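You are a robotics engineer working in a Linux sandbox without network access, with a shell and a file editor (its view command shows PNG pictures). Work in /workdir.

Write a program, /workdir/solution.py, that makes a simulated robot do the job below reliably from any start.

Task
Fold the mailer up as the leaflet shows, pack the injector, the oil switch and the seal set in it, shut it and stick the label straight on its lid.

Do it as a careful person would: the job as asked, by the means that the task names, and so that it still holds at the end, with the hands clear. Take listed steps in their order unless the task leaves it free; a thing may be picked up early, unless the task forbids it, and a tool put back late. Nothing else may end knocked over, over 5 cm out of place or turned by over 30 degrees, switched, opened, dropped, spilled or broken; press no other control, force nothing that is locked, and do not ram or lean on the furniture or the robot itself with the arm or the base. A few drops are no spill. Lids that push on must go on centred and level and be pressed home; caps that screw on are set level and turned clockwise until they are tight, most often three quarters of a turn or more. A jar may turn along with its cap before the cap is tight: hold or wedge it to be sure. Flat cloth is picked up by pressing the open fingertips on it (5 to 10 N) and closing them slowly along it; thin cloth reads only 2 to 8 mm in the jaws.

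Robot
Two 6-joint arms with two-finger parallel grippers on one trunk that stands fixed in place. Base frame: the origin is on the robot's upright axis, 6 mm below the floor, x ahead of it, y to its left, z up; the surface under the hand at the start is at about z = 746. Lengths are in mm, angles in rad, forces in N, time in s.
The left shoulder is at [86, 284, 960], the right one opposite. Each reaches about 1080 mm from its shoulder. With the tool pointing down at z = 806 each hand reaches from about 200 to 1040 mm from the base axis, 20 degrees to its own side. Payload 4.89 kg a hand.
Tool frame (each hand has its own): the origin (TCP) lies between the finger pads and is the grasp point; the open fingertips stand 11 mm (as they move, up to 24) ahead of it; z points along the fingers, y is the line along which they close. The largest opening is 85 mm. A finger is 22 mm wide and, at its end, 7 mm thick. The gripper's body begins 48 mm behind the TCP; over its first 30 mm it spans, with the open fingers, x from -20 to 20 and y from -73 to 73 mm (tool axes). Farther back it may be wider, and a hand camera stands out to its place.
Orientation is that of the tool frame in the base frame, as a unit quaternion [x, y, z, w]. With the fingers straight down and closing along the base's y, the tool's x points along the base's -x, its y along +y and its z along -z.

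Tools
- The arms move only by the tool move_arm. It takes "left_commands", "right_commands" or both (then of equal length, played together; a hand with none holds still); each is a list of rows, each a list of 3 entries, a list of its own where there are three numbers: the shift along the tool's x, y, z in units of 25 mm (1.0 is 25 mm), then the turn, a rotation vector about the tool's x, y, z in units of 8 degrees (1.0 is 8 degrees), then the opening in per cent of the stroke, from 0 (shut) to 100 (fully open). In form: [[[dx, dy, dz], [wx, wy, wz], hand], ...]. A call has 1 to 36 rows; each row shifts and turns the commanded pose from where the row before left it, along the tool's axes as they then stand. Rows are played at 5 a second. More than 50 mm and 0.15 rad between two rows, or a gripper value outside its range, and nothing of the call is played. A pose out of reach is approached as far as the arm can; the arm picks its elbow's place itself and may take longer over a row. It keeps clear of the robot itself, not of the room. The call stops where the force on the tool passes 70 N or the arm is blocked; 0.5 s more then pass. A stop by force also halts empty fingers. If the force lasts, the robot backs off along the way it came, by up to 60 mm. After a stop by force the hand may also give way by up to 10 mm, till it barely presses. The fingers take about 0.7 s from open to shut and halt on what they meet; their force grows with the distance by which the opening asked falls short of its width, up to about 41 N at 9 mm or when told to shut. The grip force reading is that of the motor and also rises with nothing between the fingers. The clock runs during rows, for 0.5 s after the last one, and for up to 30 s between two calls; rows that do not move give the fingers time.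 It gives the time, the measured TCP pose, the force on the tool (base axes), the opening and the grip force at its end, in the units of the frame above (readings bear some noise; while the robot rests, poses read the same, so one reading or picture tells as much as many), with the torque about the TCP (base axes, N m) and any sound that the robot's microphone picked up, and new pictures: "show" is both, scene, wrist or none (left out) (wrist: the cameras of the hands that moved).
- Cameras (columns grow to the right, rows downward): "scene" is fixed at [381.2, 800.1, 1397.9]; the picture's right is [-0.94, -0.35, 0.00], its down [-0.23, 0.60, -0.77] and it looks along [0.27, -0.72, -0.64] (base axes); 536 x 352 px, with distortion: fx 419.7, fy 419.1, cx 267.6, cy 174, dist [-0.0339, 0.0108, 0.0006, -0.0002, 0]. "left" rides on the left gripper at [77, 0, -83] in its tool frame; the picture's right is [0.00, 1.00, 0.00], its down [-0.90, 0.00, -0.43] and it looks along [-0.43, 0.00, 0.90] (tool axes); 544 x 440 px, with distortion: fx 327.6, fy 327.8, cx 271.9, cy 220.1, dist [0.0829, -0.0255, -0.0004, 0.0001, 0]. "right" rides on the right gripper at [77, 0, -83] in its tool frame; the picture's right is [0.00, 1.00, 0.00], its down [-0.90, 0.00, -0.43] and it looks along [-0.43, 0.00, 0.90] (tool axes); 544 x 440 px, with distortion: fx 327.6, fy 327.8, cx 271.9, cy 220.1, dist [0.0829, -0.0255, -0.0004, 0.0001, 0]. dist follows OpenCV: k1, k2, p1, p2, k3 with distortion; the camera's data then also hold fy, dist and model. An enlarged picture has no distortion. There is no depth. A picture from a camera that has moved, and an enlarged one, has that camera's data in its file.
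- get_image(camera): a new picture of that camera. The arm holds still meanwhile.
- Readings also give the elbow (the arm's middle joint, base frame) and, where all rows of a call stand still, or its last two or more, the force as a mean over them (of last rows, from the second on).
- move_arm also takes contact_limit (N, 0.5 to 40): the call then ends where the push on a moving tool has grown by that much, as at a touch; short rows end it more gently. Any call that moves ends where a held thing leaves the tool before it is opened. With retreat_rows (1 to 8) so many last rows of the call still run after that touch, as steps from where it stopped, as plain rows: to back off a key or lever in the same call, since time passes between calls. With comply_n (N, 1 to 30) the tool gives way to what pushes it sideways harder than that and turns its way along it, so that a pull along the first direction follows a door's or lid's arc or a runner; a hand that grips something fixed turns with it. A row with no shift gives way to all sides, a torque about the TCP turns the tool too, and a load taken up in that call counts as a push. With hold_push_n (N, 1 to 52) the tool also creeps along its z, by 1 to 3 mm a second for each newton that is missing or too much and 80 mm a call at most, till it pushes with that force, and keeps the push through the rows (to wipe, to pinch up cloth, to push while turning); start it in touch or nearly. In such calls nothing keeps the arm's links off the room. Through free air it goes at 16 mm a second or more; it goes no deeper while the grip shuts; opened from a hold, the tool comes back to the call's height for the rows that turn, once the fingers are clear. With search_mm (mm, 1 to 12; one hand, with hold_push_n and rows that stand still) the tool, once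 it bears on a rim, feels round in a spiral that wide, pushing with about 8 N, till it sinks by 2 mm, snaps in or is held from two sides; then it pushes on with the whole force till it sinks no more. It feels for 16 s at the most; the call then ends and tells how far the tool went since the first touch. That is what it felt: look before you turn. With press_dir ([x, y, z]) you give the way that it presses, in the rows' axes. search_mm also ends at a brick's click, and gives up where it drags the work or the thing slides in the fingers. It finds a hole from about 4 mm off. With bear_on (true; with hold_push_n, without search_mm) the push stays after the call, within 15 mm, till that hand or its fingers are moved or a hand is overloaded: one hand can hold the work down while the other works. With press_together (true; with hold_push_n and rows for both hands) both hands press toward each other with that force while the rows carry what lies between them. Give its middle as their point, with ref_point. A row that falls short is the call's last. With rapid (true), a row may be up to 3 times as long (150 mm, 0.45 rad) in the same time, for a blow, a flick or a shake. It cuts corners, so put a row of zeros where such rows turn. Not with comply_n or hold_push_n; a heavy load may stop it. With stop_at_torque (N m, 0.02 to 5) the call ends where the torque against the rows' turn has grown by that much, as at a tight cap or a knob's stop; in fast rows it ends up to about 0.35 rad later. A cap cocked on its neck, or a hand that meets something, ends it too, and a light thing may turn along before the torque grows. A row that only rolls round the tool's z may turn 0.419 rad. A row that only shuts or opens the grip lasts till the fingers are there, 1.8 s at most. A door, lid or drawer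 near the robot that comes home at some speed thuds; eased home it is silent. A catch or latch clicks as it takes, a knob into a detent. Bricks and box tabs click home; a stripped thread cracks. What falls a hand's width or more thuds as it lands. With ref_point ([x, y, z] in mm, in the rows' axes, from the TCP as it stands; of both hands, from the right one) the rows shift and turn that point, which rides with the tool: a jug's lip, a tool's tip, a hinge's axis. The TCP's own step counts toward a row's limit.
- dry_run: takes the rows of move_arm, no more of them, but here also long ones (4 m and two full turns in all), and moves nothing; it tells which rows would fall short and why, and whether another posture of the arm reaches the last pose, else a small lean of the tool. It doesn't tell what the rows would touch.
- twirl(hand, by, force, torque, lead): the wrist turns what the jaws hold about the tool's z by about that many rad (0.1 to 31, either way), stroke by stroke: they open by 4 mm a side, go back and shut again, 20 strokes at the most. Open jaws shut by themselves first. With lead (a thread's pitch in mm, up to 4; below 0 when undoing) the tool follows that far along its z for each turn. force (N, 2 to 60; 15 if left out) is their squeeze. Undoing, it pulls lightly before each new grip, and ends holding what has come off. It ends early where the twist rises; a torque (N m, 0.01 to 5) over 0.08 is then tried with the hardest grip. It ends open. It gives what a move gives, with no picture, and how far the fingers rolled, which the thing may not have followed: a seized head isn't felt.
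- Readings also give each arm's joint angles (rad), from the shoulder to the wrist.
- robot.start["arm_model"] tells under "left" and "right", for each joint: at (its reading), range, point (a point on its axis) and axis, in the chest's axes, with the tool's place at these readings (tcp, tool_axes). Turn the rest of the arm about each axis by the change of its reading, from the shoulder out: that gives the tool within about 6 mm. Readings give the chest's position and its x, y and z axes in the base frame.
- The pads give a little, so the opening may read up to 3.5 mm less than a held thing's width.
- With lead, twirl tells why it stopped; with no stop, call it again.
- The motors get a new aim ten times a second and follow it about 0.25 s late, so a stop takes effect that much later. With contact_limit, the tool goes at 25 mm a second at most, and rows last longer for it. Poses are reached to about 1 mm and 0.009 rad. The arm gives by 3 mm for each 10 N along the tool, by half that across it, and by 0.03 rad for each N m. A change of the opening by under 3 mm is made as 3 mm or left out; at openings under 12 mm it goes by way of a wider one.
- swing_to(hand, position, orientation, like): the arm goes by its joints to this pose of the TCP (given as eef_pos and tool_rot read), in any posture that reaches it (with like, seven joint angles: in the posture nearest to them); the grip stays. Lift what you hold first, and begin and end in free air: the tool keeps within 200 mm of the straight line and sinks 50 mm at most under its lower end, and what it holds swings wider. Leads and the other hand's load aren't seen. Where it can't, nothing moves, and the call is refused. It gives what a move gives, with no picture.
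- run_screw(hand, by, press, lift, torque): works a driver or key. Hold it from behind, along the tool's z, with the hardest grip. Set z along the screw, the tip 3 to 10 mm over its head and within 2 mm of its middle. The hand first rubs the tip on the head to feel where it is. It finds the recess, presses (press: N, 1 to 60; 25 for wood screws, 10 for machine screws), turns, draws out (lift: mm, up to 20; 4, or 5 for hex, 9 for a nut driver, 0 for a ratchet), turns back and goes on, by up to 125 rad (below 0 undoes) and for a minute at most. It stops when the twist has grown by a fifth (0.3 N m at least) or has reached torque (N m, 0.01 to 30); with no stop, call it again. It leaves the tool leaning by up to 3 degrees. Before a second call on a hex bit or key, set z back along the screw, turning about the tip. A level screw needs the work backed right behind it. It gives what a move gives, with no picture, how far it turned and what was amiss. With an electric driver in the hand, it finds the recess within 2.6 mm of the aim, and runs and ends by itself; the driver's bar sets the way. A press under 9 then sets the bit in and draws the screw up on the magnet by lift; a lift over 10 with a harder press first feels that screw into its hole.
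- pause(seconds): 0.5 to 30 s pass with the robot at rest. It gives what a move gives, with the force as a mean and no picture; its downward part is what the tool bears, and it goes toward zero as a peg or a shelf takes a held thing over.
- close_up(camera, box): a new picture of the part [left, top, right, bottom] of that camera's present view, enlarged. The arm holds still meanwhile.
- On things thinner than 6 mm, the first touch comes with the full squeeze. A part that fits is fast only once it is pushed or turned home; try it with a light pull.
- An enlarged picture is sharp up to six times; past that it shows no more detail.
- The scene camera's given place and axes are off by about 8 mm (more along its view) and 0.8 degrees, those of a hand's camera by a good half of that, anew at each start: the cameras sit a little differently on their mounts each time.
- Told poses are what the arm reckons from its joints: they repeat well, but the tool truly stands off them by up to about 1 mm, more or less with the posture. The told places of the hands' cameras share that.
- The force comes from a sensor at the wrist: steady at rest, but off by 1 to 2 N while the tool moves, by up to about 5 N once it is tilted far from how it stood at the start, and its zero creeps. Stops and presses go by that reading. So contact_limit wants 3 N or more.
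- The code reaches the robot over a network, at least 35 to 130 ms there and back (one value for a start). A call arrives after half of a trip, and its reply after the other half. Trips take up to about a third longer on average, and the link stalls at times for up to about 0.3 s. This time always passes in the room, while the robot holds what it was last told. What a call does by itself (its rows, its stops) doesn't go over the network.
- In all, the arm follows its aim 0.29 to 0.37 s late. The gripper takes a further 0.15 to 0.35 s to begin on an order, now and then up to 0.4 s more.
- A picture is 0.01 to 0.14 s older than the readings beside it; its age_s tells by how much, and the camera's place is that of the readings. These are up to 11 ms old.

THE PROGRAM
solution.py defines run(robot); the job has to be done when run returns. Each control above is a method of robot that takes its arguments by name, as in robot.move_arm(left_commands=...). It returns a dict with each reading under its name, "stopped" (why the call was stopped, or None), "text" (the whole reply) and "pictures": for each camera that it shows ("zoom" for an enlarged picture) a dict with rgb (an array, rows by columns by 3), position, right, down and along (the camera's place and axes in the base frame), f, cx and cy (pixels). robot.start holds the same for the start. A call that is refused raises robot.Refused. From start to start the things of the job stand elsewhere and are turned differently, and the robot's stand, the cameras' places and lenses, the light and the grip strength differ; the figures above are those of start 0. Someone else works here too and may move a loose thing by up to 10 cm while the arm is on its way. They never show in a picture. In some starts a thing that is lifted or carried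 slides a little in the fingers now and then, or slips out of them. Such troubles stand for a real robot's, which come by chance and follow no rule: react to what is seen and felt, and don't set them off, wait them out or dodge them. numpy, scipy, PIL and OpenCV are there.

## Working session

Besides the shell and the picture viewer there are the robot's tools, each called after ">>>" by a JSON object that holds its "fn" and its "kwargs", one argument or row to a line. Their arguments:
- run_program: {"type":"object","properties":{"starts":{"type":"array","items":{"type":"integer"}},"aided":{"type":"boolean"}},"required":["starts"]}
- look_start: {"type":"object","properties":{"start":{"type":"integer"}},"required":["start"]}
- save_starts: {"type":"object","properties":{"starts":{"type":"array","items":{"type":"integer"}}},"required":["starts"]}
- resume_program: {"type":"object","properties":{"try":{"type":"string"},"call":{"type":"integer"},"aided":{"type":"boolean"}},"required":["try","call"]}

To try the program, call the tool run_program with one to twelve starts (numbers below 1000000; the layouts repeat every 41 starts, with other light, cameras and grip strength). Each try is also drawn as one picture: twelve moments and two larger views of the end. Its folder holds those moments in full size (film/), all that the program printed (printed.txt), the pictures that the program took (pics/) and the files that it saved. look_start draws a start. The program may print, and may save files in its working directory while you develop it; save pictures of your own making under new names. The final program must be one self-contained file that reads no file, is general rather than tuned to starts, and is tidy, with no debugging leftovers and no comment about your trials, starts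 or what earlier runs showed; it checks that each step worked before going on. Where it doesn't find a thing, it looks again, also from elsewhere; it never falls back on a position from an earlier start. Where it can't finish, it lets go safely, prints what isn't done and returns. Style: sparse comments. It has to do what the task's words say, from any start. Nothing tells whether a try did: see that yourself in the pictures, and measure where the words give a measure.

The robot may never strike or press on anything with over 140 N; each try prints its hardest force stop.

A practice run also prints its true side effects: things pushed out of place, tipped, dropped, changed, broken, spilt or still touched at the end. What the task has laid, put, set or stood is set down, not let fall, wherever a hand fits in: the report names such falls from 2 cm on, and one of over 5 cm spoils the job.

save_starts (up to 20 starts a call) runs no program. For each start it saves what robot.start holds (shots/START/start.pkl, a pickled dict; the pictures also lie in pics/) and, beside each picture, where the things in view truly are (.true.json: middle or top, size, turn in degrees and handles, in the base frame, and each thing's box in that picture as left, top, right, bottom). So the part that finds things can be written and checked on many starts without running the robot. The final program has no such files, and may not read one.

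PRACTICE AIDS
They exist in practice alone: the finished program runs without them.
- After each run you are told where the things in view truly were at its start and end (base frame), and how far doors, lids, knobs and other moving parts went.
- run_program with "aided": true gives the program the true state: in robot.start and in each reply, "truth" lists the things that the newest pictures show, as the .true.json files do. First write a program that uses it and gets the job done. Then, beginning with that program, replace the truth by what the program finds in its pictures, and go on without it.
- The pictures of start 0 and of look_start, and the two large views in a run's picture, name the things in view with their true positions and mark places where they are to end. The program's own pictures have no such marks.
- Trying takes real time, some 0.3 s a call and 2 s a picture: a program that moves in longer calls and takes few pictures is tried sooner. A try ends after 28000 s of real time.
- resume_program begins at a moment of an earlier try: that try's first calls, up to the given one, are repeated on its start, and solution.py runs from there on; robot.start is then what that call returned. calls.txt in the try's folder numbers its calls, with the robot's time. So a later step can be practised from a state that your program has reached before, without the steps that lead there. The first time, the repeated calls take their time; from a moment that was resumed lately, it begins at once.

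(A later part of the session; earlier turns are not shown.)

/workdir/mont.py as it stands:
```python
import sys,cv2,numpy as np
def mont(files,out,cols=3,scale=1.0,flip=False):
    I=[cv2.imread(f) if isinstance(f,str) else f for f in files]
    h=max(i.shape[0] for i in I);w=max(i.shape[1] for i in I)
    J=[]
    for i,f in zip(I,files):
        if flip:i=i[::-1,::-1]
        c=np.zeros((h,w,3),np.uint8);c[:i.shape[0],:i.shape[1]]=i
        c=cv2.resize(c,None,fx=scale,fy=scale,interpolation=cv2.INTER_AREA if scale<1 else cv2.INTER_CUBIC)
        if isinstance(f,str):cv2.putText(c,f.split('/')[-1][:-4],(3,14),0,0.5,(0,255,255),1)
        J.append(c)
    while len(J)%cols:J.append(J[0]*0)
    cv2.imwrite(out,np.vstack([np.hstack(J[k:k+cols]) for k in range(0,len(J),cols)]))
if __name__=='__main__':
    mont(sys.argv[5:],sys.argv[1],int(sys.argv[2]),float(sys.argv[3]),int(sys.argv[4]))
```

```bash
cd /workdir && ls && ls dev && cat mk.sh lg.sh zm.sh hm.sh
```

```text
__pycache__
dev
hm.sh
lg.sh
mk.sh
model.py
mont.py
off.py
ortho0.py
ortho1.py
pics
runs
shots
solution.py
start0
vt.py
zm.sh
dbg.py
e1.py
e2.py
e3.py
e4.py
e5.py
e6.py
f1.py
geom.py
lib.py
see.py
#!/bin/bash
cd /workdir/dev; cat lib.py "$@" > ../solution.py; python3 -m py_compile ../solution.py; date
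#!/bin/bash
cd /workdir; date; d=$(ls -d runs/* | tail -${1:-1} | head -1); echo $d; cat $d/log.txt
#!/bin/bash
cd /workdir; python3 mont.py /tmp/a.png ${1:-4} ${2:-0.75} 0 $(ls $(ls -d runs/* | tail -1)/pics/*zoom.png | tail -${3:-12})
#!/bin/bash
cd /workdir; python3 mont.py /tmp/a.png ${1:-4} ${2:-0.6} 0 $(ls $(ls -d runs/* | tail -1)/pics/*.png | tail -${3:-12})
```

```bash
cd /workdir && cat dev/lib.py dev/geom.py dev/f1.py dev/dbg.py
```

```text
import re
import numpy as np
import cv2
from scipy.ndimage import maximum_filter1d
from scipy.optimize import least_squares
from scipy.spatial.transform import Rotation as Rot

LOG = open('log.txt', 'w', buffering=1)
def note(*a):
    print(*a, file=LOG)
UP = np.array([0.0, 0.0, 1.0])


def vec(*a):
    return np.array(a, float)


def unit(a):
    a = np.asarray(a, float)
    return a / np.linalg.norm(a)


def turn(axis, deg):
    return cv2.Rodrigues(np.eye(3)['xyz'.index(axis)] * np.radians(deg))[0]


def sind(a):
    return np.sin(np.radians(a))


def cosd(a):
    return np.cos(np.radians(a))


def wrap(a, period=360.0):
    return (a + period / 2) % period - period / 2


def aim(z, x):
    """Tool axes with the fingers along z and the camera on the side of x."""
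    z = unit(z)
    y = unit(np.cross(z, x))
    return np.column_stack([np.cross(y, z), y, z])


DOWN = aim(-UP, (-1, 0, 0))


def tip_length(gap):
    """How far the fingertips stand ahead of the TCP at this opening."""
    return np.sqrt(57.5 ** 2 - (gap / 2 - 5.5) ** 2) - 33.0


class Halt(Exception):
    pass


class Pose:
    """Point midway between the fingertips, tool axes and opening in mm."""

    def __init__(self, tip, R, gap):
        self.tip, self.R, self.gap = np.asarray(tip, float), R, float(gap)

    @property
    def tcp(self):
        return self.tip - self.R[:, 2] * tip_length(self.gap)

    def moved(self, d=(0, 0, 0), gap=None):
        return Pose(self.tip + np.asarray(d, float), self.R, self.gap if gap is None else gap)


def between(a, b, t):
    rv = Rot.from_matrix(a.R.T @ b.R).as_rotvec()
    return Pose(a.tip + t * (b.tip - a.tip), a.R @ Rot.from_rotvec(t * rv).as_matrix(), a.gap + t * (b.gap - a.gap))


class Rig:
    def __init__(self, robot):
        self.robot, self.last = robot, robot.start
        self.at = {}
        for h in ('left', 'right'):
            gap = min(85.0, self.last[h + '_grip_width'])
            self.at[h] = self.measured(h, 0.0 if gap < 2 else gap)

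    def measured(self, h, gap=None):
        gap = self.at[h].gap if gap is None else gap
        R = Rot.from_quat(self.last[h + '_tool_rot']).as_matrix()
        return Pose(np.array(self.last[h + '_eef_pos']) + R[:, 2] * tip_length(gap), R, gap)

    def force(self, h):
        return np.array(self.last[h + '_ft_force'])

    def move(self, paths, speed=150.0, rest=0, **options):
        """Play way points for one hand or both; speed in mm/s."""
        paths = {h: [p] if isinstance(p, Pose) else list(p) for h, p in paths.items()}
        count = max(len(p) for p in paths.values())
        track = {h: [self.at[h]] for h in paths}
        for k in range(count):
            legs = {h: (track[h][-1], p[min(k, len(p) - 1)]) for h, p in paths.items()}
            n = 1.0
            for a, b in legs.values():
                angle = Rot.from_matrix(a.R.T @ b.R).magnitude()
                n = max(n, np.linalg.norm(b.tip - a.tip) / min(speed / 5, 42), angle / 0.14, abs(b.gap - a.gap) / 30)
            n = int(np.ceil(n - 1e-6))
            for h, (a, b) in legs.items():
                track[h] += [between(a, b, (i + 1) / n) for i in range(n)]
        for t in track.values():
            t += [t[-1]] * rest
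        total = len(next(iter(track.values()))) - 1
        first, self.lost = 0, False
        while first < total:
            part = {h: [self.at[h]] + t[first + 1:first + 37] for h, t in track.items()}
            rows = {h + '_commands': [[(a.R.T @ (b.tcp - a.tcp) / 25).tolist(),
                                       (Rot.from_matrix(a.R.T @ b.R).as_rotvec(degrees=True) / 8).tolist(),
                                       float(np.clip(b.gap / 0.85, 0, 100))] for a, b in zip(t, t[1:])]
                    for h, t in part.items()}
            self.last = self.robot.move_arm(**rows, **options)
            for h, t in part.items():
                self.at[h] = t[-1]
            self.log(paths)
            if not self.last['stopped']:
                first += 36
                continue
            found = re.search(r'stopped in row (\d+)', self.last['text'])
            row = int(found.group(1)) if found else 36
            for h, t in part.items():
                self.at[h] = self.measured(h, t[min(row, len(t) - 1)].gap)
            if 'as much as was asked' in self.last['text']:
                return True
            if 'left the tool' not in self.last['text']:
                raise Halt(self.last['stopped'])
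            ahead = {h: t[min(first + max(row - 1, 1), total):] for h, t in track.items()}
            touched = self.move(ahead, speed, **options)
            self.lost = True
            return touched
        return False

    def log(self, hands):
        r = self.last
        known = ('time_s', 'left_', 'right_', 'chest', 'left joints', 'right joints')
        extra = [l for l in r['text'].split('\n') if not l.startswith(known)]
        s = 't=%.1f' % r['time_s']
        for h in hands:
            m = self.measured(h)
            M = getattr(self, 'M', None) or Frame((0, 0, 0), 0)
            f = lambda a: ','.join('%.1f' % x for x in a)
            s += ' | %s %s e %s %.1fd F %s g %.1f' % (h[0], f(M.local(m.tip)), f((m.tip - self.at[h].tip) @ M.R), np.degrees(Rot.from_matrix(m.R.T @ self.at[h].R).magnitude()), f(self.force(h) @ M.R), r[h + '_grip_width'])
        note(s, *[e[:150] for e in extra])


class Frame:
    def __init__(self, origin, yaw):
        self.o, self.yaw, self.R = np.asarray(origin, float), yaw, turn('z', yaw)

    def point(self, *p):
        return self.o + self.R @ np.array(p, float).ravel()

    def local(self, p):
        return (np.asarray(p) - self.o) @ self.R

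    def pose(self, tip, R, gap=0.0):
        return Pose(self.point(tip), self.R @ R, gap)


def truth(rig, cams=('scene',), tag=''):
    T = {}
    for c in cams:
        r = rig.robot.get_image(camera=c)
        for t in r.get('truth', []):
            T[t['name']] = t
    m = T.get('mailer')
    if m:
        note('TRUTH', tag, m['centre'], m['yaw'], m['tilt'], {n[7:]: t['now'] for n, t in T.items() if 'now' in t and abs(t['now']) > 0.5})
    return T


def run(robot):
    g = Rig(robot)
    try:
        main(g)
    except Halt as e:
        note('HALT', e)
        truth(g, ('scene', 'left', 'right'))


def project(c, P):
    d = np.asarray(P, float) - c['position']
    z = np.maximum(d @ c['along'], 1e-6)
    x, y = d @ c['right'] / z, d @ c['down'] / z
    k = c.get('dist', np.zeros(5))
    r2 = np.minimum(x * x + y * y, 1.6)
    s = 1 + k[0] * r2 + k[1] * r2 * r2
    u = x * s + 2 * k[2] * x * y + k[3] * (r2 + 2 * x * x)
    v = y * s + k[2] * (r2 + 2 * y * y) + 2 * k[3] * x * y
    return np.stack([u * c['f'] + c['cx'], v * c.get('fy', c['f']) + c['cy']], -1)


def zoom(g, cam, P, half):
    if cam == 'scene':
        c = g.robot.get_image(camera='scene')['pictures']['scene'] if not hasattr(g, 'scam') else g.scam
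        g.scam = c
    else:
        m = g.measured(cam)
        c = dict(position=m.tcp + m.R @ vec(77, 0, -83), right=m.R[:, 1], down=m.R @ vec(-.903, 0, -.43), along=m.R @ vec(-.43, 0, .903), f=327.6, cx=272, cy=220)
    u, v = project(c, P)
    W, H = (536, 352) if cam == 'scene' else (544, 440)
    r = min(half * c['f'] / ((P - c['position']) @ c['along']), W / 2)
    q = r * H / W
    u, v = np.clip(u, r, W - r), np.clip(v, q, H - q)
    return g.robot.close_up(camera=cam, box=[int(u - r), int(v - q), int(u + r), int(v + q)])


def tframe(g,z=746,cams=('scene',),tag=''):
    m=truth(g,cams,tag)['mailer']
    g.M=Frame((*m['centre'][:2],z),m['yaw'])
    return g.M


# The blank, flat, in its own frame: x to the right, y toward the lid, z up from the table.
# name: (parent, point on the crease, way the panel extends, outline)
def both_halves(half):
    return half + [(-x, y) for x, y in reversed(half)]


PANELS = {
    'base': (None, (0, 0), (0, 1), both_halves([(103.2, -61.5), (103.2, 61.5)])),
    'front': ('base', (0, -61.5), (0, -1),
              both_halves([(4, -111.8), (8.5, -115.5), (10.5, -122.3), (100, -122.3), (100, -61.5)])),
    'back': ('base', (0, 61.5), (0, 1), both_halves([(100, 61.5), (100, 122.6)])),
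    'lid': ('back', (0, 122.6), (0, 1), both_halves([(92, 122.6), (92, 242.3)])),
    'tuck': ('lid', (0, 242.3), (0, 1),
             both_halves([(87.5, 242.3), (87.5, 277), (84.5, 286.5), (77, 294.4), (66, 297.5)])),
}
EAR = [(100, 65), (110, 65.5), (152.5, 65.6), (157.3, 70), (157.3, 105), (133, 118), (100, 121)]
WING = [(92, 125.5), (104, 127.8), (117, 136.8), (131, 153.3), (144, 176), (144, 217.5), (92, 236.4)]
for side in (1, -1):
    for name, parent, crease, outline in (
            ('front ear', 'front', 100, [(x, -y) for x, y in reversed(EAR)]),
            ('back ear', 'back', 100, EAR),
            ('wing', 'lid', 92, WING),
            ('outer', 'base', 103.2, [(103.2, -62.5), (164.2, -62.5), (164.2, 62.5), (103.2, 62.5)]),
            ('top', ('outer', side), 164.2, [(164.2, -59), (171.1, -59), (171.1, 59), (164.2, 59)]),
            ('inner', ('top', side), 171.1, [(171.1, -59), (230.3, -56), (230.3, 56), (171.1, 59)])):
        PANELS[name, side] = (parent, (side * crease, 0), (side, 0), [(side * x, y) for x, y in outline][::side])


def panel_frame(name, angles, panels=PANELS):
    """Turn and shift that take a point of the flat blank to its place in the folded one."""
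    parent, crease, way, _ = panels[name]
    if parent is None:
        return np.eye(3), np.zeros(3)
    R0, t0 = panel_frame(parent, angles, panels)
    R = cv2.Rodrigues(vec(way[1], -way[0], 0) * np.radians(angles.get(name, 0.0)))[0]
    pivot = vec(*crease, 1.5)
    return R0 @ R, t0 + R0 @ (pivot - R @ pivot)


def lean(tilt, toward, camera):
    """Tool axes with the wrist leaning toward a bearing and the camera on the side of another."""
    axis = vec(-sind(toward), cosd(toward), 0)
    return Rot.from_rotvec(axis * np.radians(tilt)).as_matrix() @ aim(-UP, (cosd(camera), sind(camera), 0))


# Corners of the shut fingers' ends, from the point between the tips.
TIP_HULL = np.array([(sx * x, sy * y, z) for sx in (1, -1) for sy in (1, -1) for x, y, z in
                     ((6, 7.3, 0), (9.5, 7.3, -1.5), (11, 7.3, -5), (7, 12.5, -6.5), (7, 14.3, -12))])


def touching(point, push, R):
    """Where the tip of shut fingers stands when they bear on a face at a point."""
    hull = TIP_HULL @ R.T
    depth = hull @ push
    weight = np.exp(depth - depth.max())
    contact = weight @ hull / weight.sum()
    return np.asarray(point, float) - contact - push * (depth.max() - contact @ push)


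def behind(name, spot, angles, R):
    """Tip position of shut fingers that bear on a panel's outer face."""
    Rp, t = panel_frame(name, angles)
    return touching(Rp @ vec(*spot, 0) + t, Rp[:, 2], R)



HAND = {1: 'right', -1: 'left'}


def bearing(side, a):
    """A bearing given for the right half of the mailer, mirrored for the left half."""
    return a if side > 0 else 180 - a


def slant(side, tilt, toward, camera):
    return lean(tilt, bearing(side, toward), bearing(side, camera))


def above(g, spot, R, height):
    """Shut fingers whose lowest point is this high over the table."""
    return g.M.pose(touching((*spot, height), -UP, R), R)


def hold(g, hand, spot, R, force=28, level=3.0, by=60):
    g.move({hand: [above(g, spot, R, level + by), above(g, spot, R, level + 6)]})
    g.move({hand: above(g, spot, R, level - force / 2.6)}, speed=30)


def rise(g, hand, by=60):
    g.move({hand: [g.at[hand].moved(UP * 14), g.at[hand].moved(UP * by)]}, speed=100)


def drag(g, goal, spots):
    R = lean(0, 0, 180)
    start = g.M
    def at(M, z):
        return {h: Pose(M.point(*s, z), R, 0) for h, s in spots.items()}
    g.move(at(start, 60))
    g.move(at(start, 8))
    g.move(at(start, -4), speed=30)
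    steps = [at(Frame(start.o + t * (goal.o - start.o), start.yaw + t * wrap(goal.yaw - start.yaw)), -4) for t in np.linspace(0, 1, 7)[1:]]
    g.M = goal
    g.move({h: [s[h] for s in steps] for h in spots}, speed=100, rest=1)
    g.move(at(goal, 60))


def on_back_arc(g, a):
    r = np.interp(a, (0, 90), (206, 196))
    return g.M.pose((66, 61.5 + r * cosd(a) + 12.5 * sind(a), 1.5 + r * sind(a) - 10 * cosd(a)), lean(50, 0, -90))


def raise_back(g):
    M = g.M
    V = lean(0, 0, -90)
    R = lean(50, 0, -90)
    g.move({'left': [above(g, (-30, -100), V, 60), above(g, (-30, -100), V, 7)],
            'right': [M.pose((135, 272, 90), R), M.pose((110, 272, 12), R)]})
    g.move({'left': above(g, (-30, -100), V, -12)}, speed=20, rest=1)
    check(g, 'seesaw')
    g.move({'right': M.pose((66, 270, 10), R)}, speed=60)
    g.move({'left': above(g, (-30, -100), V, 10)}, speed=30)
    rise(g, 'left', 40)
    hold(g, 'left', (-50, 15), lean(30, 180, -90), by=30)
    g.angles['back'] = 75
    g.move({'right': [on_back_arc(g, a) for a in (15, 30, 45, 60, 75)]}, speed=120)
    check(g, 'up')
    g.angles['back'] = 35
    g.move({'right': [on_back_arc(g, a) for a in (60, 45, 28)]}, speed=120)
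    check(g, 'rest')
    rise(g, 'left', 40)
    hold(g, 'left', (-205, 15), lean(25, 180, -90), by=30)


def on_back_wall(g, a, spot=(0, 108)):
    R = lean(np.interp(a, (70, 135), (42, 5)), 70, -20)
    return g.M.pose(behind('back', spot, {'back': a}, R), R)


def bend_back(g, over, start=28):
    g.angles['back'] = 128
    g.move({'right': [on_back_arc(g, a) for a in np.linspace(start, 130, 8)[1:]]}, speed=150)
    R = lean(20, 20, -50)
    g.move({'right': [g.M.pose(behind('lid', (50, 205), {'back': 127}, R), R), on_back_wall(g, 128)]}, speed=100)
    g.angles['back'] = over
    g.move({'right': on_back_wall(g, over)}, speed=40, rest=22)
    check(g, 'over',cam='right')
    g.angles['back'] = 85
    g.move({'right': [on_back_wall(g, a) for a in np.linspace(over, 70, 6)[1:]]}, speed=60)
    check(g, 'free',cam='right')


def on_front_arc(g, a):
    R = lean(np.interp(a, (30, 110), (32, 5)), -90, 0)
    return g.M.pose(behind('front', (45, -108), {'front': a}, R), R)


def raise_front(g, over):
    M = g.M
    R = lean(32, -90, 0)
    rise(g, 'left', 40)
    hold(g, 'left', (-50, 12), lean(35, -160, -90), by=30)
    g.move({'right': [M.pose((200, 150, 200), lean(30, 0, -70)), M.pose((200, -60, 170), lean(15, -60, -30)), M.pose((60, -150, 70), R), M.pose((45, -145, -36), R)]}, speed=200)
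    g.move({'right': M.pose((45, -115, -36), R)}, speed=60)
    g.angles['front'] = over
    g.move({'right': [on_front_arc(g, a) for a in np.linspace(0, over, 11)]}, speed=60, rest=1)
    check(g, 'over')
    g.angles['front'] = 85
    g.move({'right': [on_front_arc(g, a) for a in np.linspace(over, 60, 7)[1:]]}, speed=60, rest=1)
    check(g, 'free')


def on_ear(g, side, end, e):
    """end: 1 for the back ear, -1 for the front one."""
    wall = 'back' if end > 0 else 'front'
    R = slant(side, 45 if end > 0 else 30, end * np.interp(e, (0, 70, 140), (20 if end > 0 else 45, -5, -18)), -90)
    return g.M.pose(behind((wall + ' ear', side), (side * 140, end * 82), {wall: 87, (wall + ' ear', side): e}, R), R)


def fold_ear(g, side, end, over):
    hand = HAND[side]
    name = ('back ear' if end > 0 else 'front ear', side)
    first = on_ear(g, side, end, -20)
    g.move({hand: [first.moved(-first.R[:, 2] * 75), first]})
    g.angles[name] = over
    g.move({hand: [on_ear(g, side, end, e) for e in np.linspace(0, over, 9)]}, speed=70, rest=20)
    check(g, 'ear held', cam=hand)
    g.angles[name] = 85
    g.move({hand: [on_ear(g, side, end, e) for e in np.linspace(over, 55, 6)[1:]]}, speed=70)
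    g.move({hand: g.at[hand].moved(-g.at[hand].R[:, 2] * 75)})
    check(g, 'ear', cam=hand)


def on_flap(g, side, outer, curl):
    """The inner finger bears on the side flap, and the outer one backs the wall once the flap curls over."""
    R = slant(side, np.interp(outer + curl, (30, 100, 200, 260), (45, 14, 14, 0)), np.interp(outer, (20, 90), (-25, 0)), -90)
    Rp, t = panel_frame(('inner', side), {('outer', side): outer, ('top', side): curl / 2, ('inner', side): curl / 2})
    out = R[:, 1] * np.sign(R[0, 1] * side)
    hull = np.vstack([TIP_HULL, TIP_HULL * (1, 0, 1)]) @ R.T
    depth = (hull[hull @ out < 0.1] @ Rp[:, 2]).max()
    corner = Rp @ vec(side * 211, np.interp(outer, (20, 90), (-47, -30)), -depth) + t
    gap = np.interp(curl, (10, 60), (0, 1)) * max(0.0, (105.5 - side * corner[0]) / abs(out[0]))
    return g.M.pose(corner + out * gap / 2, R, gap)


def roll_side(g, side):
    hand = HAND[side]
    M = g.M
    R = slant(side, 45, -25, -90)
    g.move({hand: [M.pose((side * 260, -62, 60), R), M.pose((side * 255, -60, -26), R)]})
    g.move({hand: M.pose((side * 224, -50, -26), R)}, speed=60)
    def go(steps, **k):
        o, c = steps[-1]
        g.angles.update({('outer', side): o, ('top', side): c / 2, ('inner', side): c / 2})
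        g.move({hand: [on_flap(g, side, o, c) for o, c in steps]}, **k)
        check(g, str(steps[-1]), cam=hand)
    go([(o, min(o, 10)) for o in range(0, 91, 15)], speed=80)
    go([(90, c) for c in (30, 50, 70, 90)], speed=50)
    go([(90, c) for c in (105, 120, 135)], speed=40)
    go([(90, c) for c in (150, 165)], speed=40)
    go([(90, 180)], speed=40, rest=2)
    g.move({hand: g.at[hand].moved(gap=0)}, rest=4)
    check(g, 'squeezed', cam=hand)
    g.move({hand: g.at[hand].moved(gap=30)}, rest=2)
    rise(g, hand, 80)
    check(g, 'left', cam=hand)

def fake(g): return type(g.robot).__name__=='Fake'
def check(g,tag,at=(0,30,70),half=300,cam='scene'):
    if fake(g): return
    r=zoom(g,cam,g.M.point(at),half) if cam=='scene' else g.robot.get_image(camera=cam)
    T={t['name']:t for t in r.get('truth',[])}
    m=T.get('mailer',{})
    note('TRUTH',tag,m.get('centre'),m.get('yaw'),m.get('tilt'),' '.join('%s=%.0f'%(n[7:].replace('right ','R').replace('left ','L').replace(' wall','').replace('wall ',''),t['now']) for n, t in sorted(T.items()) if 'now' in t and abs(t['now']) > 0.5))
    return T
def sync(g):
    """After a resume: lift both hands a little and take the measured poses as commanded."""
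    if fake(g): return
    g.move({h:g.at[h].moved(UP*25) for h in g.at},rest=2)
    for h in g.at: g.at[h]=g.measured(h)
```

```bash
cd /workdir && cat dev/see.py
```

```text
LENS = vec(77, 0, -83)


def viewpoint(frame, target, distance, R, gap=0.0):
    """The pose from which the hand's camera sees a point past its own fingers."""
    tcp = np.asarray(target, float) - R @ (distance * vec(-sind(10), 0, cosd(10)) + LENS)
    return frame.pose(tcp + R[:, 2] * tip_length(gap), R, gap)


def hand_capsules(pose, whole):
    half = pose.gap / 2
    parts = [((0, 0, -85), (0, 0, -260), 45)]
    for s in (1, -1):
        parts += [((0, s * (half + 6), -5), (0, s * (half + 8), -50), 16),
                  ((0, s * (half + 18), -58), (0, s * 52, -100), 24)]
    if whole:
        parts += [((82, 0, -130), (-45, 0, -130), 34), ((0, 0, -265), (0, 0, -300), 120)]
    return [(pose.tip + pose.R @ vec(*a), pose.tip + pose.R @ vec(*b), r) for a, b, r in parts]


class View:
    """A picture of a hand's camera; mounts holds how the cameras truly sit."""

    def __init__(self, hand, picture, mounts, poses):
        self.hand, self.mounts, self.rgb = hand, mounts, np.asarray(picture['rgb'])
        self.place = vec(*picture['position'])
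        self.axes = np.column_stack([picture[k] for k in ('right', 'down', 'along')])
        self.focal = vec(picture['f'], picture.get('fy', picture['f']))
        self.middle = vec(picture['cx'], picture['cy'])
        self.dist = picture.get('dist', np.zeros(5))
        self.smooth = cv2.GaussianBlur(self.rgb.astype('f4'), (0, 0), 0.7)
        self.blue = np.ascontiguousarray(self.smooth[..., 2])
        self.blockers = [c for h, p in poses.items() for c in hand_capsules(p, h != hand)]

    def camera(self, state=None):
        d = vec(*[(state or {}).get((self.hand, i), self.mounts.get((self.hand, i), 0.0)) for i in range(6)])
        return self.place + self.axes @ d[:3], self.axes @ cv2.Rodrigues(np.radians(d[3:]))[0]

    def project(self, P, state=None):
        eye, axes = self.camera(state)
        d = (P - eye) @ axes
        depth = np.maximum(d[..., 2], 1e-3)
        x, y, k = d[..., 0] / depth, d[..., 1] / depth, self.dist
        r2 = np.minimum(x * x + y * y, 1.6)
        s = 1 + k[0] * r2 + k[1] * r2 * r2 + 2 * k[2] * np.clip(y, -2, 2) + 2 * k[3] * np.clip(x, -2, 2)
        return np.stack([x * s + k[3] * r2, y * s + k[2] * r2], -1) * self.focal + self.middle

    def shows(self, P):
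        """Which points lie in the picture and are not behind a hand."""
        uv = self.project(P)
        ok = (uv > 4).all(-1) & (uv < vec(*self.blue.shape[::-1]) - 5).all(-1)
        eye = self.camera()[0]
        ray = P - eye
        length2 = (ray * ray).sum(-1)
        for a, b, r in self.blockers:
            for c in np.linspace(a, b, 2 + int(1.5 * np.linalg.norm(b - a) / r)) - eye:
                along = ray @ c
                t = np.clip(along / length2, 0, 1)
                ok &= c @ c - 2 * t * along + t * t * length2 > r * r
        return ok

    def sample(self, image, uv):
        uv = np.clip(uv, -10, 2000).astype('f4')
        return cv2.remap(image, uv[..., 0], uv[..., 1], cv2.INTER_LINEAR, borderMode=cv2.BORDER_REPLICATE)

    def steps(self, uv, normal, reach):
        """How sharply the picture turns from pale to dark along these normals, every half pixel."""
        at = np.arange(-int(2 * reach) - 2, int(2 * reach) + 3) / 2
        line = uv[:, None] + at[:, None] * normal[:, None]
        across = normal[:, None, ::-1] * (1, -1)
        b = sum(self.sample(self.blue, line + k * across) for k in (-1.5, 0, 1.5)) / 3
        level = maximum_filter1d(b, 11, axis=1)[:, 2:-2]
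        return at[2:-2], (b[:, :-4] - b[:, 4:]) / (level + 15)


class Sheet:
    """Hinged panels whose outlines are matched to pictures. A state holds x, y, z, yaw and the creases' angles."""

    def __init__(self, panels, thickness):
        self.panels, self.names, self.thickness = panels, list(panels), thickness
        self.raster = np.full((1400, 1400), 255, np.uint8)
        rows = []
        for i, (name, (parent, crease, way, outline)) in enumerate(panels.items()):
            corners = np.array(outline, float)
            cv2.fillPoly(self.raster, [np.round(corners * 2 + 700).astype(np.int32)], i)
            creases = [(c, w, o) for n, (p, c, w, o) in panels.items() if p and name in (n, p)]
            for a, b in zip(corners, np.roll(corners, -1, 0)):
                n = int(np.linalg.norm(b - a) / 5)
                for t in (np.arange(n) + 0.5) / max(n, 1):
                    p = a + t * (b - a)
                    cut = not any(abs((p - c) @ w) < 0.1 for c, w, _ in creases)
                    rows.append((i, cut, *p, 0, *unit(b - a)[::-1] * (1, -1), 0))
        rows = np.array(rows)
        self.owner, self.cut, self.spot, self.out = rows[:, 0].astype(int), rows[:, 1] > 0, rows[:, 2:5], rows[:, 5:]

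    def frames(self, s):
        R0 = turn('z', s['yaw']) @ turn('x', s.get('pitch', 0)) @ turn('y', s.get('roll', 0))
        R, t = zip(*[panel_frame(n, s, self.panels) for n in self.names])
        return R0 @ np.array(R), np.array(t) @ R0.T + (s['x'], s['y'], s['z'])

    def first_hit(self, frames, eye, P, skip):
        """Distance past each point at which its line of sight meets another panel."""
        length = np.linalg.norm(P - eye, axis=1)
        first = np.full(len(P), np.inf)
        for i, (R, t) in enumerate(zip(*frames)):
            e, ray = (eye - t) @ R, (P - eye) @ R
            k = (self.thickness * (e[2] > 0) - e[2]) / np.where(abs(ray[:, 2]) < 1e-6, 1e-6, ray[:, 2])
            cell = np.clip((e[:2] + k[:, None] * ray[:, :2]) * 2 + 700.5, 0, 1399).astype(int)
            hit = (self.raster[cell[:, 1], cell[:, 0]] == i) & (k > 0) & (skip != i)
            first = np.where(hit, np.minimum(first, (k - 1) * length), first)
        return first

    def edges(self, s, view, only=None):
        """The outline points that this view should show: their numbers, flat places, pixels and normals."""
        frames = R, t = self.frames(s)
        eye = view.camera(s)[0]
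        n = np.flatnonzero(np.isin(self.owner, [self.names.index(k) for k in only or self.names]))
        R, t, spot = R[self.owner[n]], t[self.owner[n]], self.spot[n].copy()
        spot[:, 2] = self.thickness * (((eye - t) * R[:, :, 2]).sum(1) > 0)
        P, out = np.einsum('nij,nj->ni', R, spot) + t, np.einsum('nij,nj->ni', R, self.out[n])
        uv = view.project(P, s)
        along = view.project(P + np.cross(R[:, :, 2], out), s) - uv
        normal = along[:, ::-1] * (1, -1) / (np.linalg.norm(along, axis=1)[:, None] + 1e-9)
        spread = ((view.project(P + out, s) - uv) * normal).sum(1)
        normal *= np.sign(spread)[:, None]
        far_face = P + R[:, :, 2] * (self.thickness - 2 * spot[:, 2:])
        rim = ((view.project(far_face, s) - uv) * normal).sum(1)
        margin = out * (2 / np.maximum(abs(spread), 0.2))[:, None]
        ok = view.shows(P) & (abs(spread) > 0.2)
        ok &= self.first_hit(frames, eye, P - margin, self.owner[n]) > -3
        beyond = self.first_hit(frames, eye, P + margin, self.owner[n])
        ok &= np.isinf(beyond) | (self.cut[n] & (rim > 1.2) & (beyond > -3))
        return n[ok], spot[ok], uv[ok], normal[ok]

    def support(self, s, views, only=None, reach=2.0):
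        """For each outline point in sight, how clearly the pictures show an edge there, from 0 to 1."""
        found = [np.zeros(0)]
        for view in views:
            _, _, uv, normal = self.edges(s, view, only)
            if len(uv):
                found.append(np.clip((view.steps(uv, normal, reach)[1].max(1) - 0.06) / 0.1, 0, 1))
        return np.concatenate(found)

    def scan(self, s, views, key, values, only=None):
        scores = [(self.support({**s, key: v}, views, only) - 0.4).sum() for v in values]
        return {**s, key: float(values[int(np.argmax(np.convolve(scores, (1, 2, 1), 'same')))])}

    def fit(self, start, views, free, reaches=(8, 4, 2.5, 2), only=None):
        """Refine the free entries of a state; free gives how far off each may be."""
        keys, sigma = list(free), vec(*free.values())
        x = x0 = vec(*[start.get(k, 0.0) for k in keys])

        def state(values):
            return {**start, **dict(zip(keys, values))}

        def misses(values):
            s = state(values)
            R, t = self.frames(s)
            return np.concatenate([((view.project(np.einsum('nij,nj->ni', R[own], spot) + t[own], s) - goal)
                                    * normal).sum(1) for view, own, spot, goal, normal in matches])

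        for reach in reaches:
            matches = []
            for view in views:
                n, spot, uv, normal = self.edges(state(x), view, only)
                if len(n):
                    at, drop = view.steps(uv, normal, reach + 0.5)
                    best = (drop * np.exp(-0.5 * (at / reach) ** 2))[:, 1:-1].argmax(1) + 1
                    for _ in range(2):
                        a, b, c = [drop[np.arange(len(n)), best + k] for k in (-1, 0, 1)]
                        shift = at[best] + 0.25 * (a - c) / np.minimum(a - 2 * b + c, -1e-6)
                        best = np.clip(best + (c > b) - 1 * (a > b), 1, len(at) - 2)
                    ok = (b > 0.09) & (b >= np.maximum(a, c))
                    matches.append((view, self.owner[n][ok], spot[ok], (uv + shift[:, None] * normal)[ok], normal[ok]))
            if sum(len(m[1]) for m in matches) < 5:
                break
            miss = misses(x)
            J = np.column_stack([(misses(x + 0.02 * e) - miss) / 0.02 for e in np.eye(len(x))])
            step = np.zeros(len(x))
            for scale in np.linspace(reach / 2, reach / 4, 6):
                weight = 0.3 / (1 + ((miss + J @ step) / scale) ** 2)
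                step = -np.linalg.solve(J.T * weight @ J + np.diag(sigma ** -2),
                                        J.T * weight @ miss + (x - x0) / sigma ** 2)
            x = x + step
        self.matches = matches  # DEBUG
        return state(x)


MAILER = Sheet(PANELS, 3.0)
CELL = 4.0
GRID = np.dstack(np.meshgrid(np.arange(250, 1300, CELL), np.arange(-900, 900, CELL)))


def from_above(view, z):
    """The picture laid out on a level plane over GRID, and where it holds."""
    P = np.dstack([GRID, np.full(GRID.shape[:2], z)])
    return view.sample(view.smooth, view.project(P)) + 4, view.shows(P)


def wood_and_card(view, z):
    rgb, seen = from_above(view, z)
    warm, yellow = np.log(rgb[..., 0] / rgb[..., 2]), np.log(rgb[..., 1] / rgb[..., 2])
    middle = seen & (abs(GRID[..., 0] - 750) < 170) & (abs(GRID[..., 1]) < 600)
    if middle.sum() < 100:
        return np.zeros_like(seen), np.zeros_like(seen), seen
    sure = middle & (yellow > np.percentile(yellow[middle], 85) - 0.15)
    wood = (abs(yellow - np.median(yellow[sure])) < 0.2) & (abs(warm - np.median(warm[sure])) < 0.3)
    card = (warm < np.median(warm[sure]) - 0.4) & (rgb[..., 2] > 1.3 * np.median(rgb[..., 2][sure]))
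    return wood & seen, card & seen, seen


def spot_blank(views, z):
    """Rough place of the flat blank, by matching its shape at every turn."""
    evidence = np.clip(sum(card * 1.0 - wood for wood, card, _ in [wood_and_card(v, z) for v in views]), -1, 1)
    shape = cv2.resize((MAILER.raster < 255).astype('f4'), (175, 175), interpolation=cv2.INTER_AREA)
    shape = 2 * shape - cv2.dilate(shape, np.ones((11, 11)))
    best = []
    for yaw in range(-180, 180, 3):
        turned = cv2.warpAffine(shape, cv2.getRotationMatrix2D((87, 87), -yaw, 1), (175, 175))
        score = cv2.filter2D(evidence.astype('f4'), -1, turned, borderType=cv2.BORDER_CONSTANT)
        best.append((score.max(), *GRID.reshape(-1, 2)[score.argmax()], z, yaw))
    return dict(zip(('x', 'y', 'z', 'yaw'), max(best)[1:]))


def table_edge(views, z, near=None):
    """A frame on the table's front edge, with x along it to the right and y into the table."""
    along = np.arange(-500.0, 501, 8)
    if near is None:
        near, depth, turns = Frame((500, 0, z), -90), np.arange(-260.0, 261), np.arange(-14, 14.1, 0.2)
    else:
        depth, turns = np.arange(-45.0, 46), np.arange(-2, 2.01, 0.05)
    P = near.o + along[:, None, None] * near.R[:, 0] + depth[None, :, None] * near.R[:, 1]
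    rise = np.zeros(P.shape[:2], 'f4')
    for view in views:
        rgb = view.sample(view.smooth, view.project(P)) + 4
        yellow = cv2.GaussianBlur(np.log(rgb[..., 1] ** 2 / rgb[..., 2] / rgb[..., 0]), (9, 1), 1.5)
        rise += np.clip(np.gradient(yellow, axis=1), 0, 0.08) * view.shows(P)
    best = []
    for a in turns:
        cols = np.arange(len(depth)) + along[:, None] * np.tan(np.radians(a))
        score = np.sum([np.interp(c, np.arange(len(depth)), r, 0, 0) for c, r in zip(cols, rise)], axis=0)
        best.append((score.max(), depth[score.argmax()], a))
    score, shift, a = max(best)
    return Frame(near.point(0, shift, 0), near.yaw + a) if score > 0.8 else None


# name: (size, the colour channel that stands out, and by how much)
CARTONS = {'injector': ((105, 46, 22), 0, 0.5), 'seal set': ((70, 45, 22), 1, 0.11),
           'oil switch': ((60, 36, 32), 2, 0.17)}
COMPASS = np.array([(cosd(a), sind(a)) for a in range(0, 360, 10)])
CORNERS = np.array([(x, y, z) for z in (0, 1) for x, y in ((-0.5, -0.5), (0.5, -0.5), (0.5, 0.5), (-0.5, 0.5))])


def carton_blobs(view, white, name, level):
    """Patches of a carton's colour: where they would lie at that level, their size in mm2 and their outline."""
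    _, channel, margin = CARTONS[name]
    tone = np.log(view.smooth / white + 0.03)
    lead = tone[..., channel] - np.delete(tone, channel, axis=2).max(2)
    mask = ((lead > margin) & (tone.max(2) > -1.9)).astype(np.uint8)
    eye, axes = view.camera()
    join = 2 * int(6 * view.focal[0] / (eye[2] - level)) + 1
    count, labels = cv2.connectedComponents(cv2.dilate(mask, np.ones((join, join))))
    for k in np.argsort(-np.bincount(labels[mask > 0], minlength=count))[:8]:
        pixels = np.argwhere((labels == k) & (mask > 0))[:, ::-1]
        if len(pixels) > 30:
            hull = cv2.convexHull(pixels.astype('f4'))[:, 0]
            rays = np.c_[(hull - view.middle) / view.focal, np.ones(len(hull))] @ axes.T
            if (rays[:, 2] < -0.2).all():
                flat = (eye + rays * (level - eye[2]) / rays[:, 2:])[:, :2]
                yield (flat.max(0) + flat.min(0)) / 2, cv2.contourArea(flat.astype('f4')), hull


def find_carton(views, whites, name, floor, where, tolerance):
    """The frame under a carton's middle, with x along its length; where tells which places count."""
    size = vec(*CARTONS[name][0])
    fits = []
    for view in views:
        for spot, area, hull in carton_blobs(view, whites[view.hand], name, floor + size[2] / 2):
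            if not (0.35 < area / size[0] / size[1] < 3.2 and where(vec(*spot, floor))):
                continue
            scale = np.linalg.norm(view.camera()[0] - (*spot, floor)) / view.focal[0]

            def corners(q):
                return CORNERS * size @ turn('z', q[2]).T + (q[0], q[1], floor)

            def misses(q):
                outline = (view.project(corners(q)) @ COMPASS.T).max(0) + q[3]
                spare = (outline - (hull @ COMPASS.T).max(0)) * scale
                return np.append(np.where(spare > 0, 2 * np.log1p(abs(spare) / 2), spare), 3 * q[3])

            fit = min((least_squares(misses, (*spot, a, 0), loss='soft_l1', max_nfev=25) for a in (0, 45, 90, 135)),
                      key=lambda f: f.cost)
            hidden = 1 - view.shows(corners(fit.x)).mean()
            fits.append((np.sqrt(np.mean(fit.fun ** 2)) + 4 * hidden + 0.5 * scale, *fit.x[:3]))
    if fits and min(fits)[0] < tolerance:
        _, x, y, yaw = min(fits)
        note('carton', name, np.round(min(fits), 1))  # DEBUG
        return Frame((x, y, floor), yaw)
    return None


LABEL = Sheet({'label': (None, (0, 0), (0, 1), both_halves([(55, -46), (55, 46)]))}, 0.0)
FEEDER_HEIGHT = 75.0


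def spot_label(views, whites, z):
    """Rough place of the label: a pale oblong with the dark feeder behind it."""
    shape = np.zeros((2, 61, 61), 'f4')
    shape[0, 19:42, 17:44] = 1
    shape[1, 42:55, 15:46] = 1
    shape[0] = 2 * shape[0] - cv2.dilate(shape[0], np.ones((5, 5)))
    pale, dark = np.zeros((2, *GRID.shape[:2]), 'f4')
    for view in views:
        rgb, seen = from_above(view, z + FEEDER_HEIGHT)
        rgb = rgb / whites[view.hand]
        pale += seen * (cv2.morphologyEx(rgb[..., 2], cv2.MORPH_CLOSE, np.ones((5, 5))) > 0.7)
        dark += seen * ((rgb[..., 2] < 0.5) & (rgb[..., 2] > rgb[..., 1]) & (rgb[..., 2] < 1.8 * rgb[..., 0]))
    best = []
    for yaw in range(-180, 180, 3):
        warp = cv2.getRotationMatrix2D((30, 30), -yaw, 1)
        a, b = [cv2.filter2D(np.minimum(e, 1), -1, cv2.warpAffine(k, warp, (61, 61))) / k[k > 0].sum()
                for e, k in zip((pale, dark), shape)]
        score = a * np.maximum(b, 0)
        best.append((score.max(), *GRID.reshape(-1, 2)[score.argmax()], z + FEEDER_HEIGHT, yaw))
    return dict(zip(('x', 'y', 'z', 'yaw'), max(best)[1:])) if max(best)[0] > 0.25 else None


def card_colour(views, s):
    """The colour that each hand's camera gives the flat blank."""
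    P = np.mgrid[-80:81:10, -100:281:10, 3:4].reshape(3, -1).T @ turn('z', s['yaw']).T + (s['x'], s['y'], s['z'])
    return {h: np.median(np.vstack([v.sample(v.smooth, v.project(P)[None])[0][v.shows(P)]
                                    for v in views if v.hand == h]), axis=0) for h in ('left', 'right')}
```

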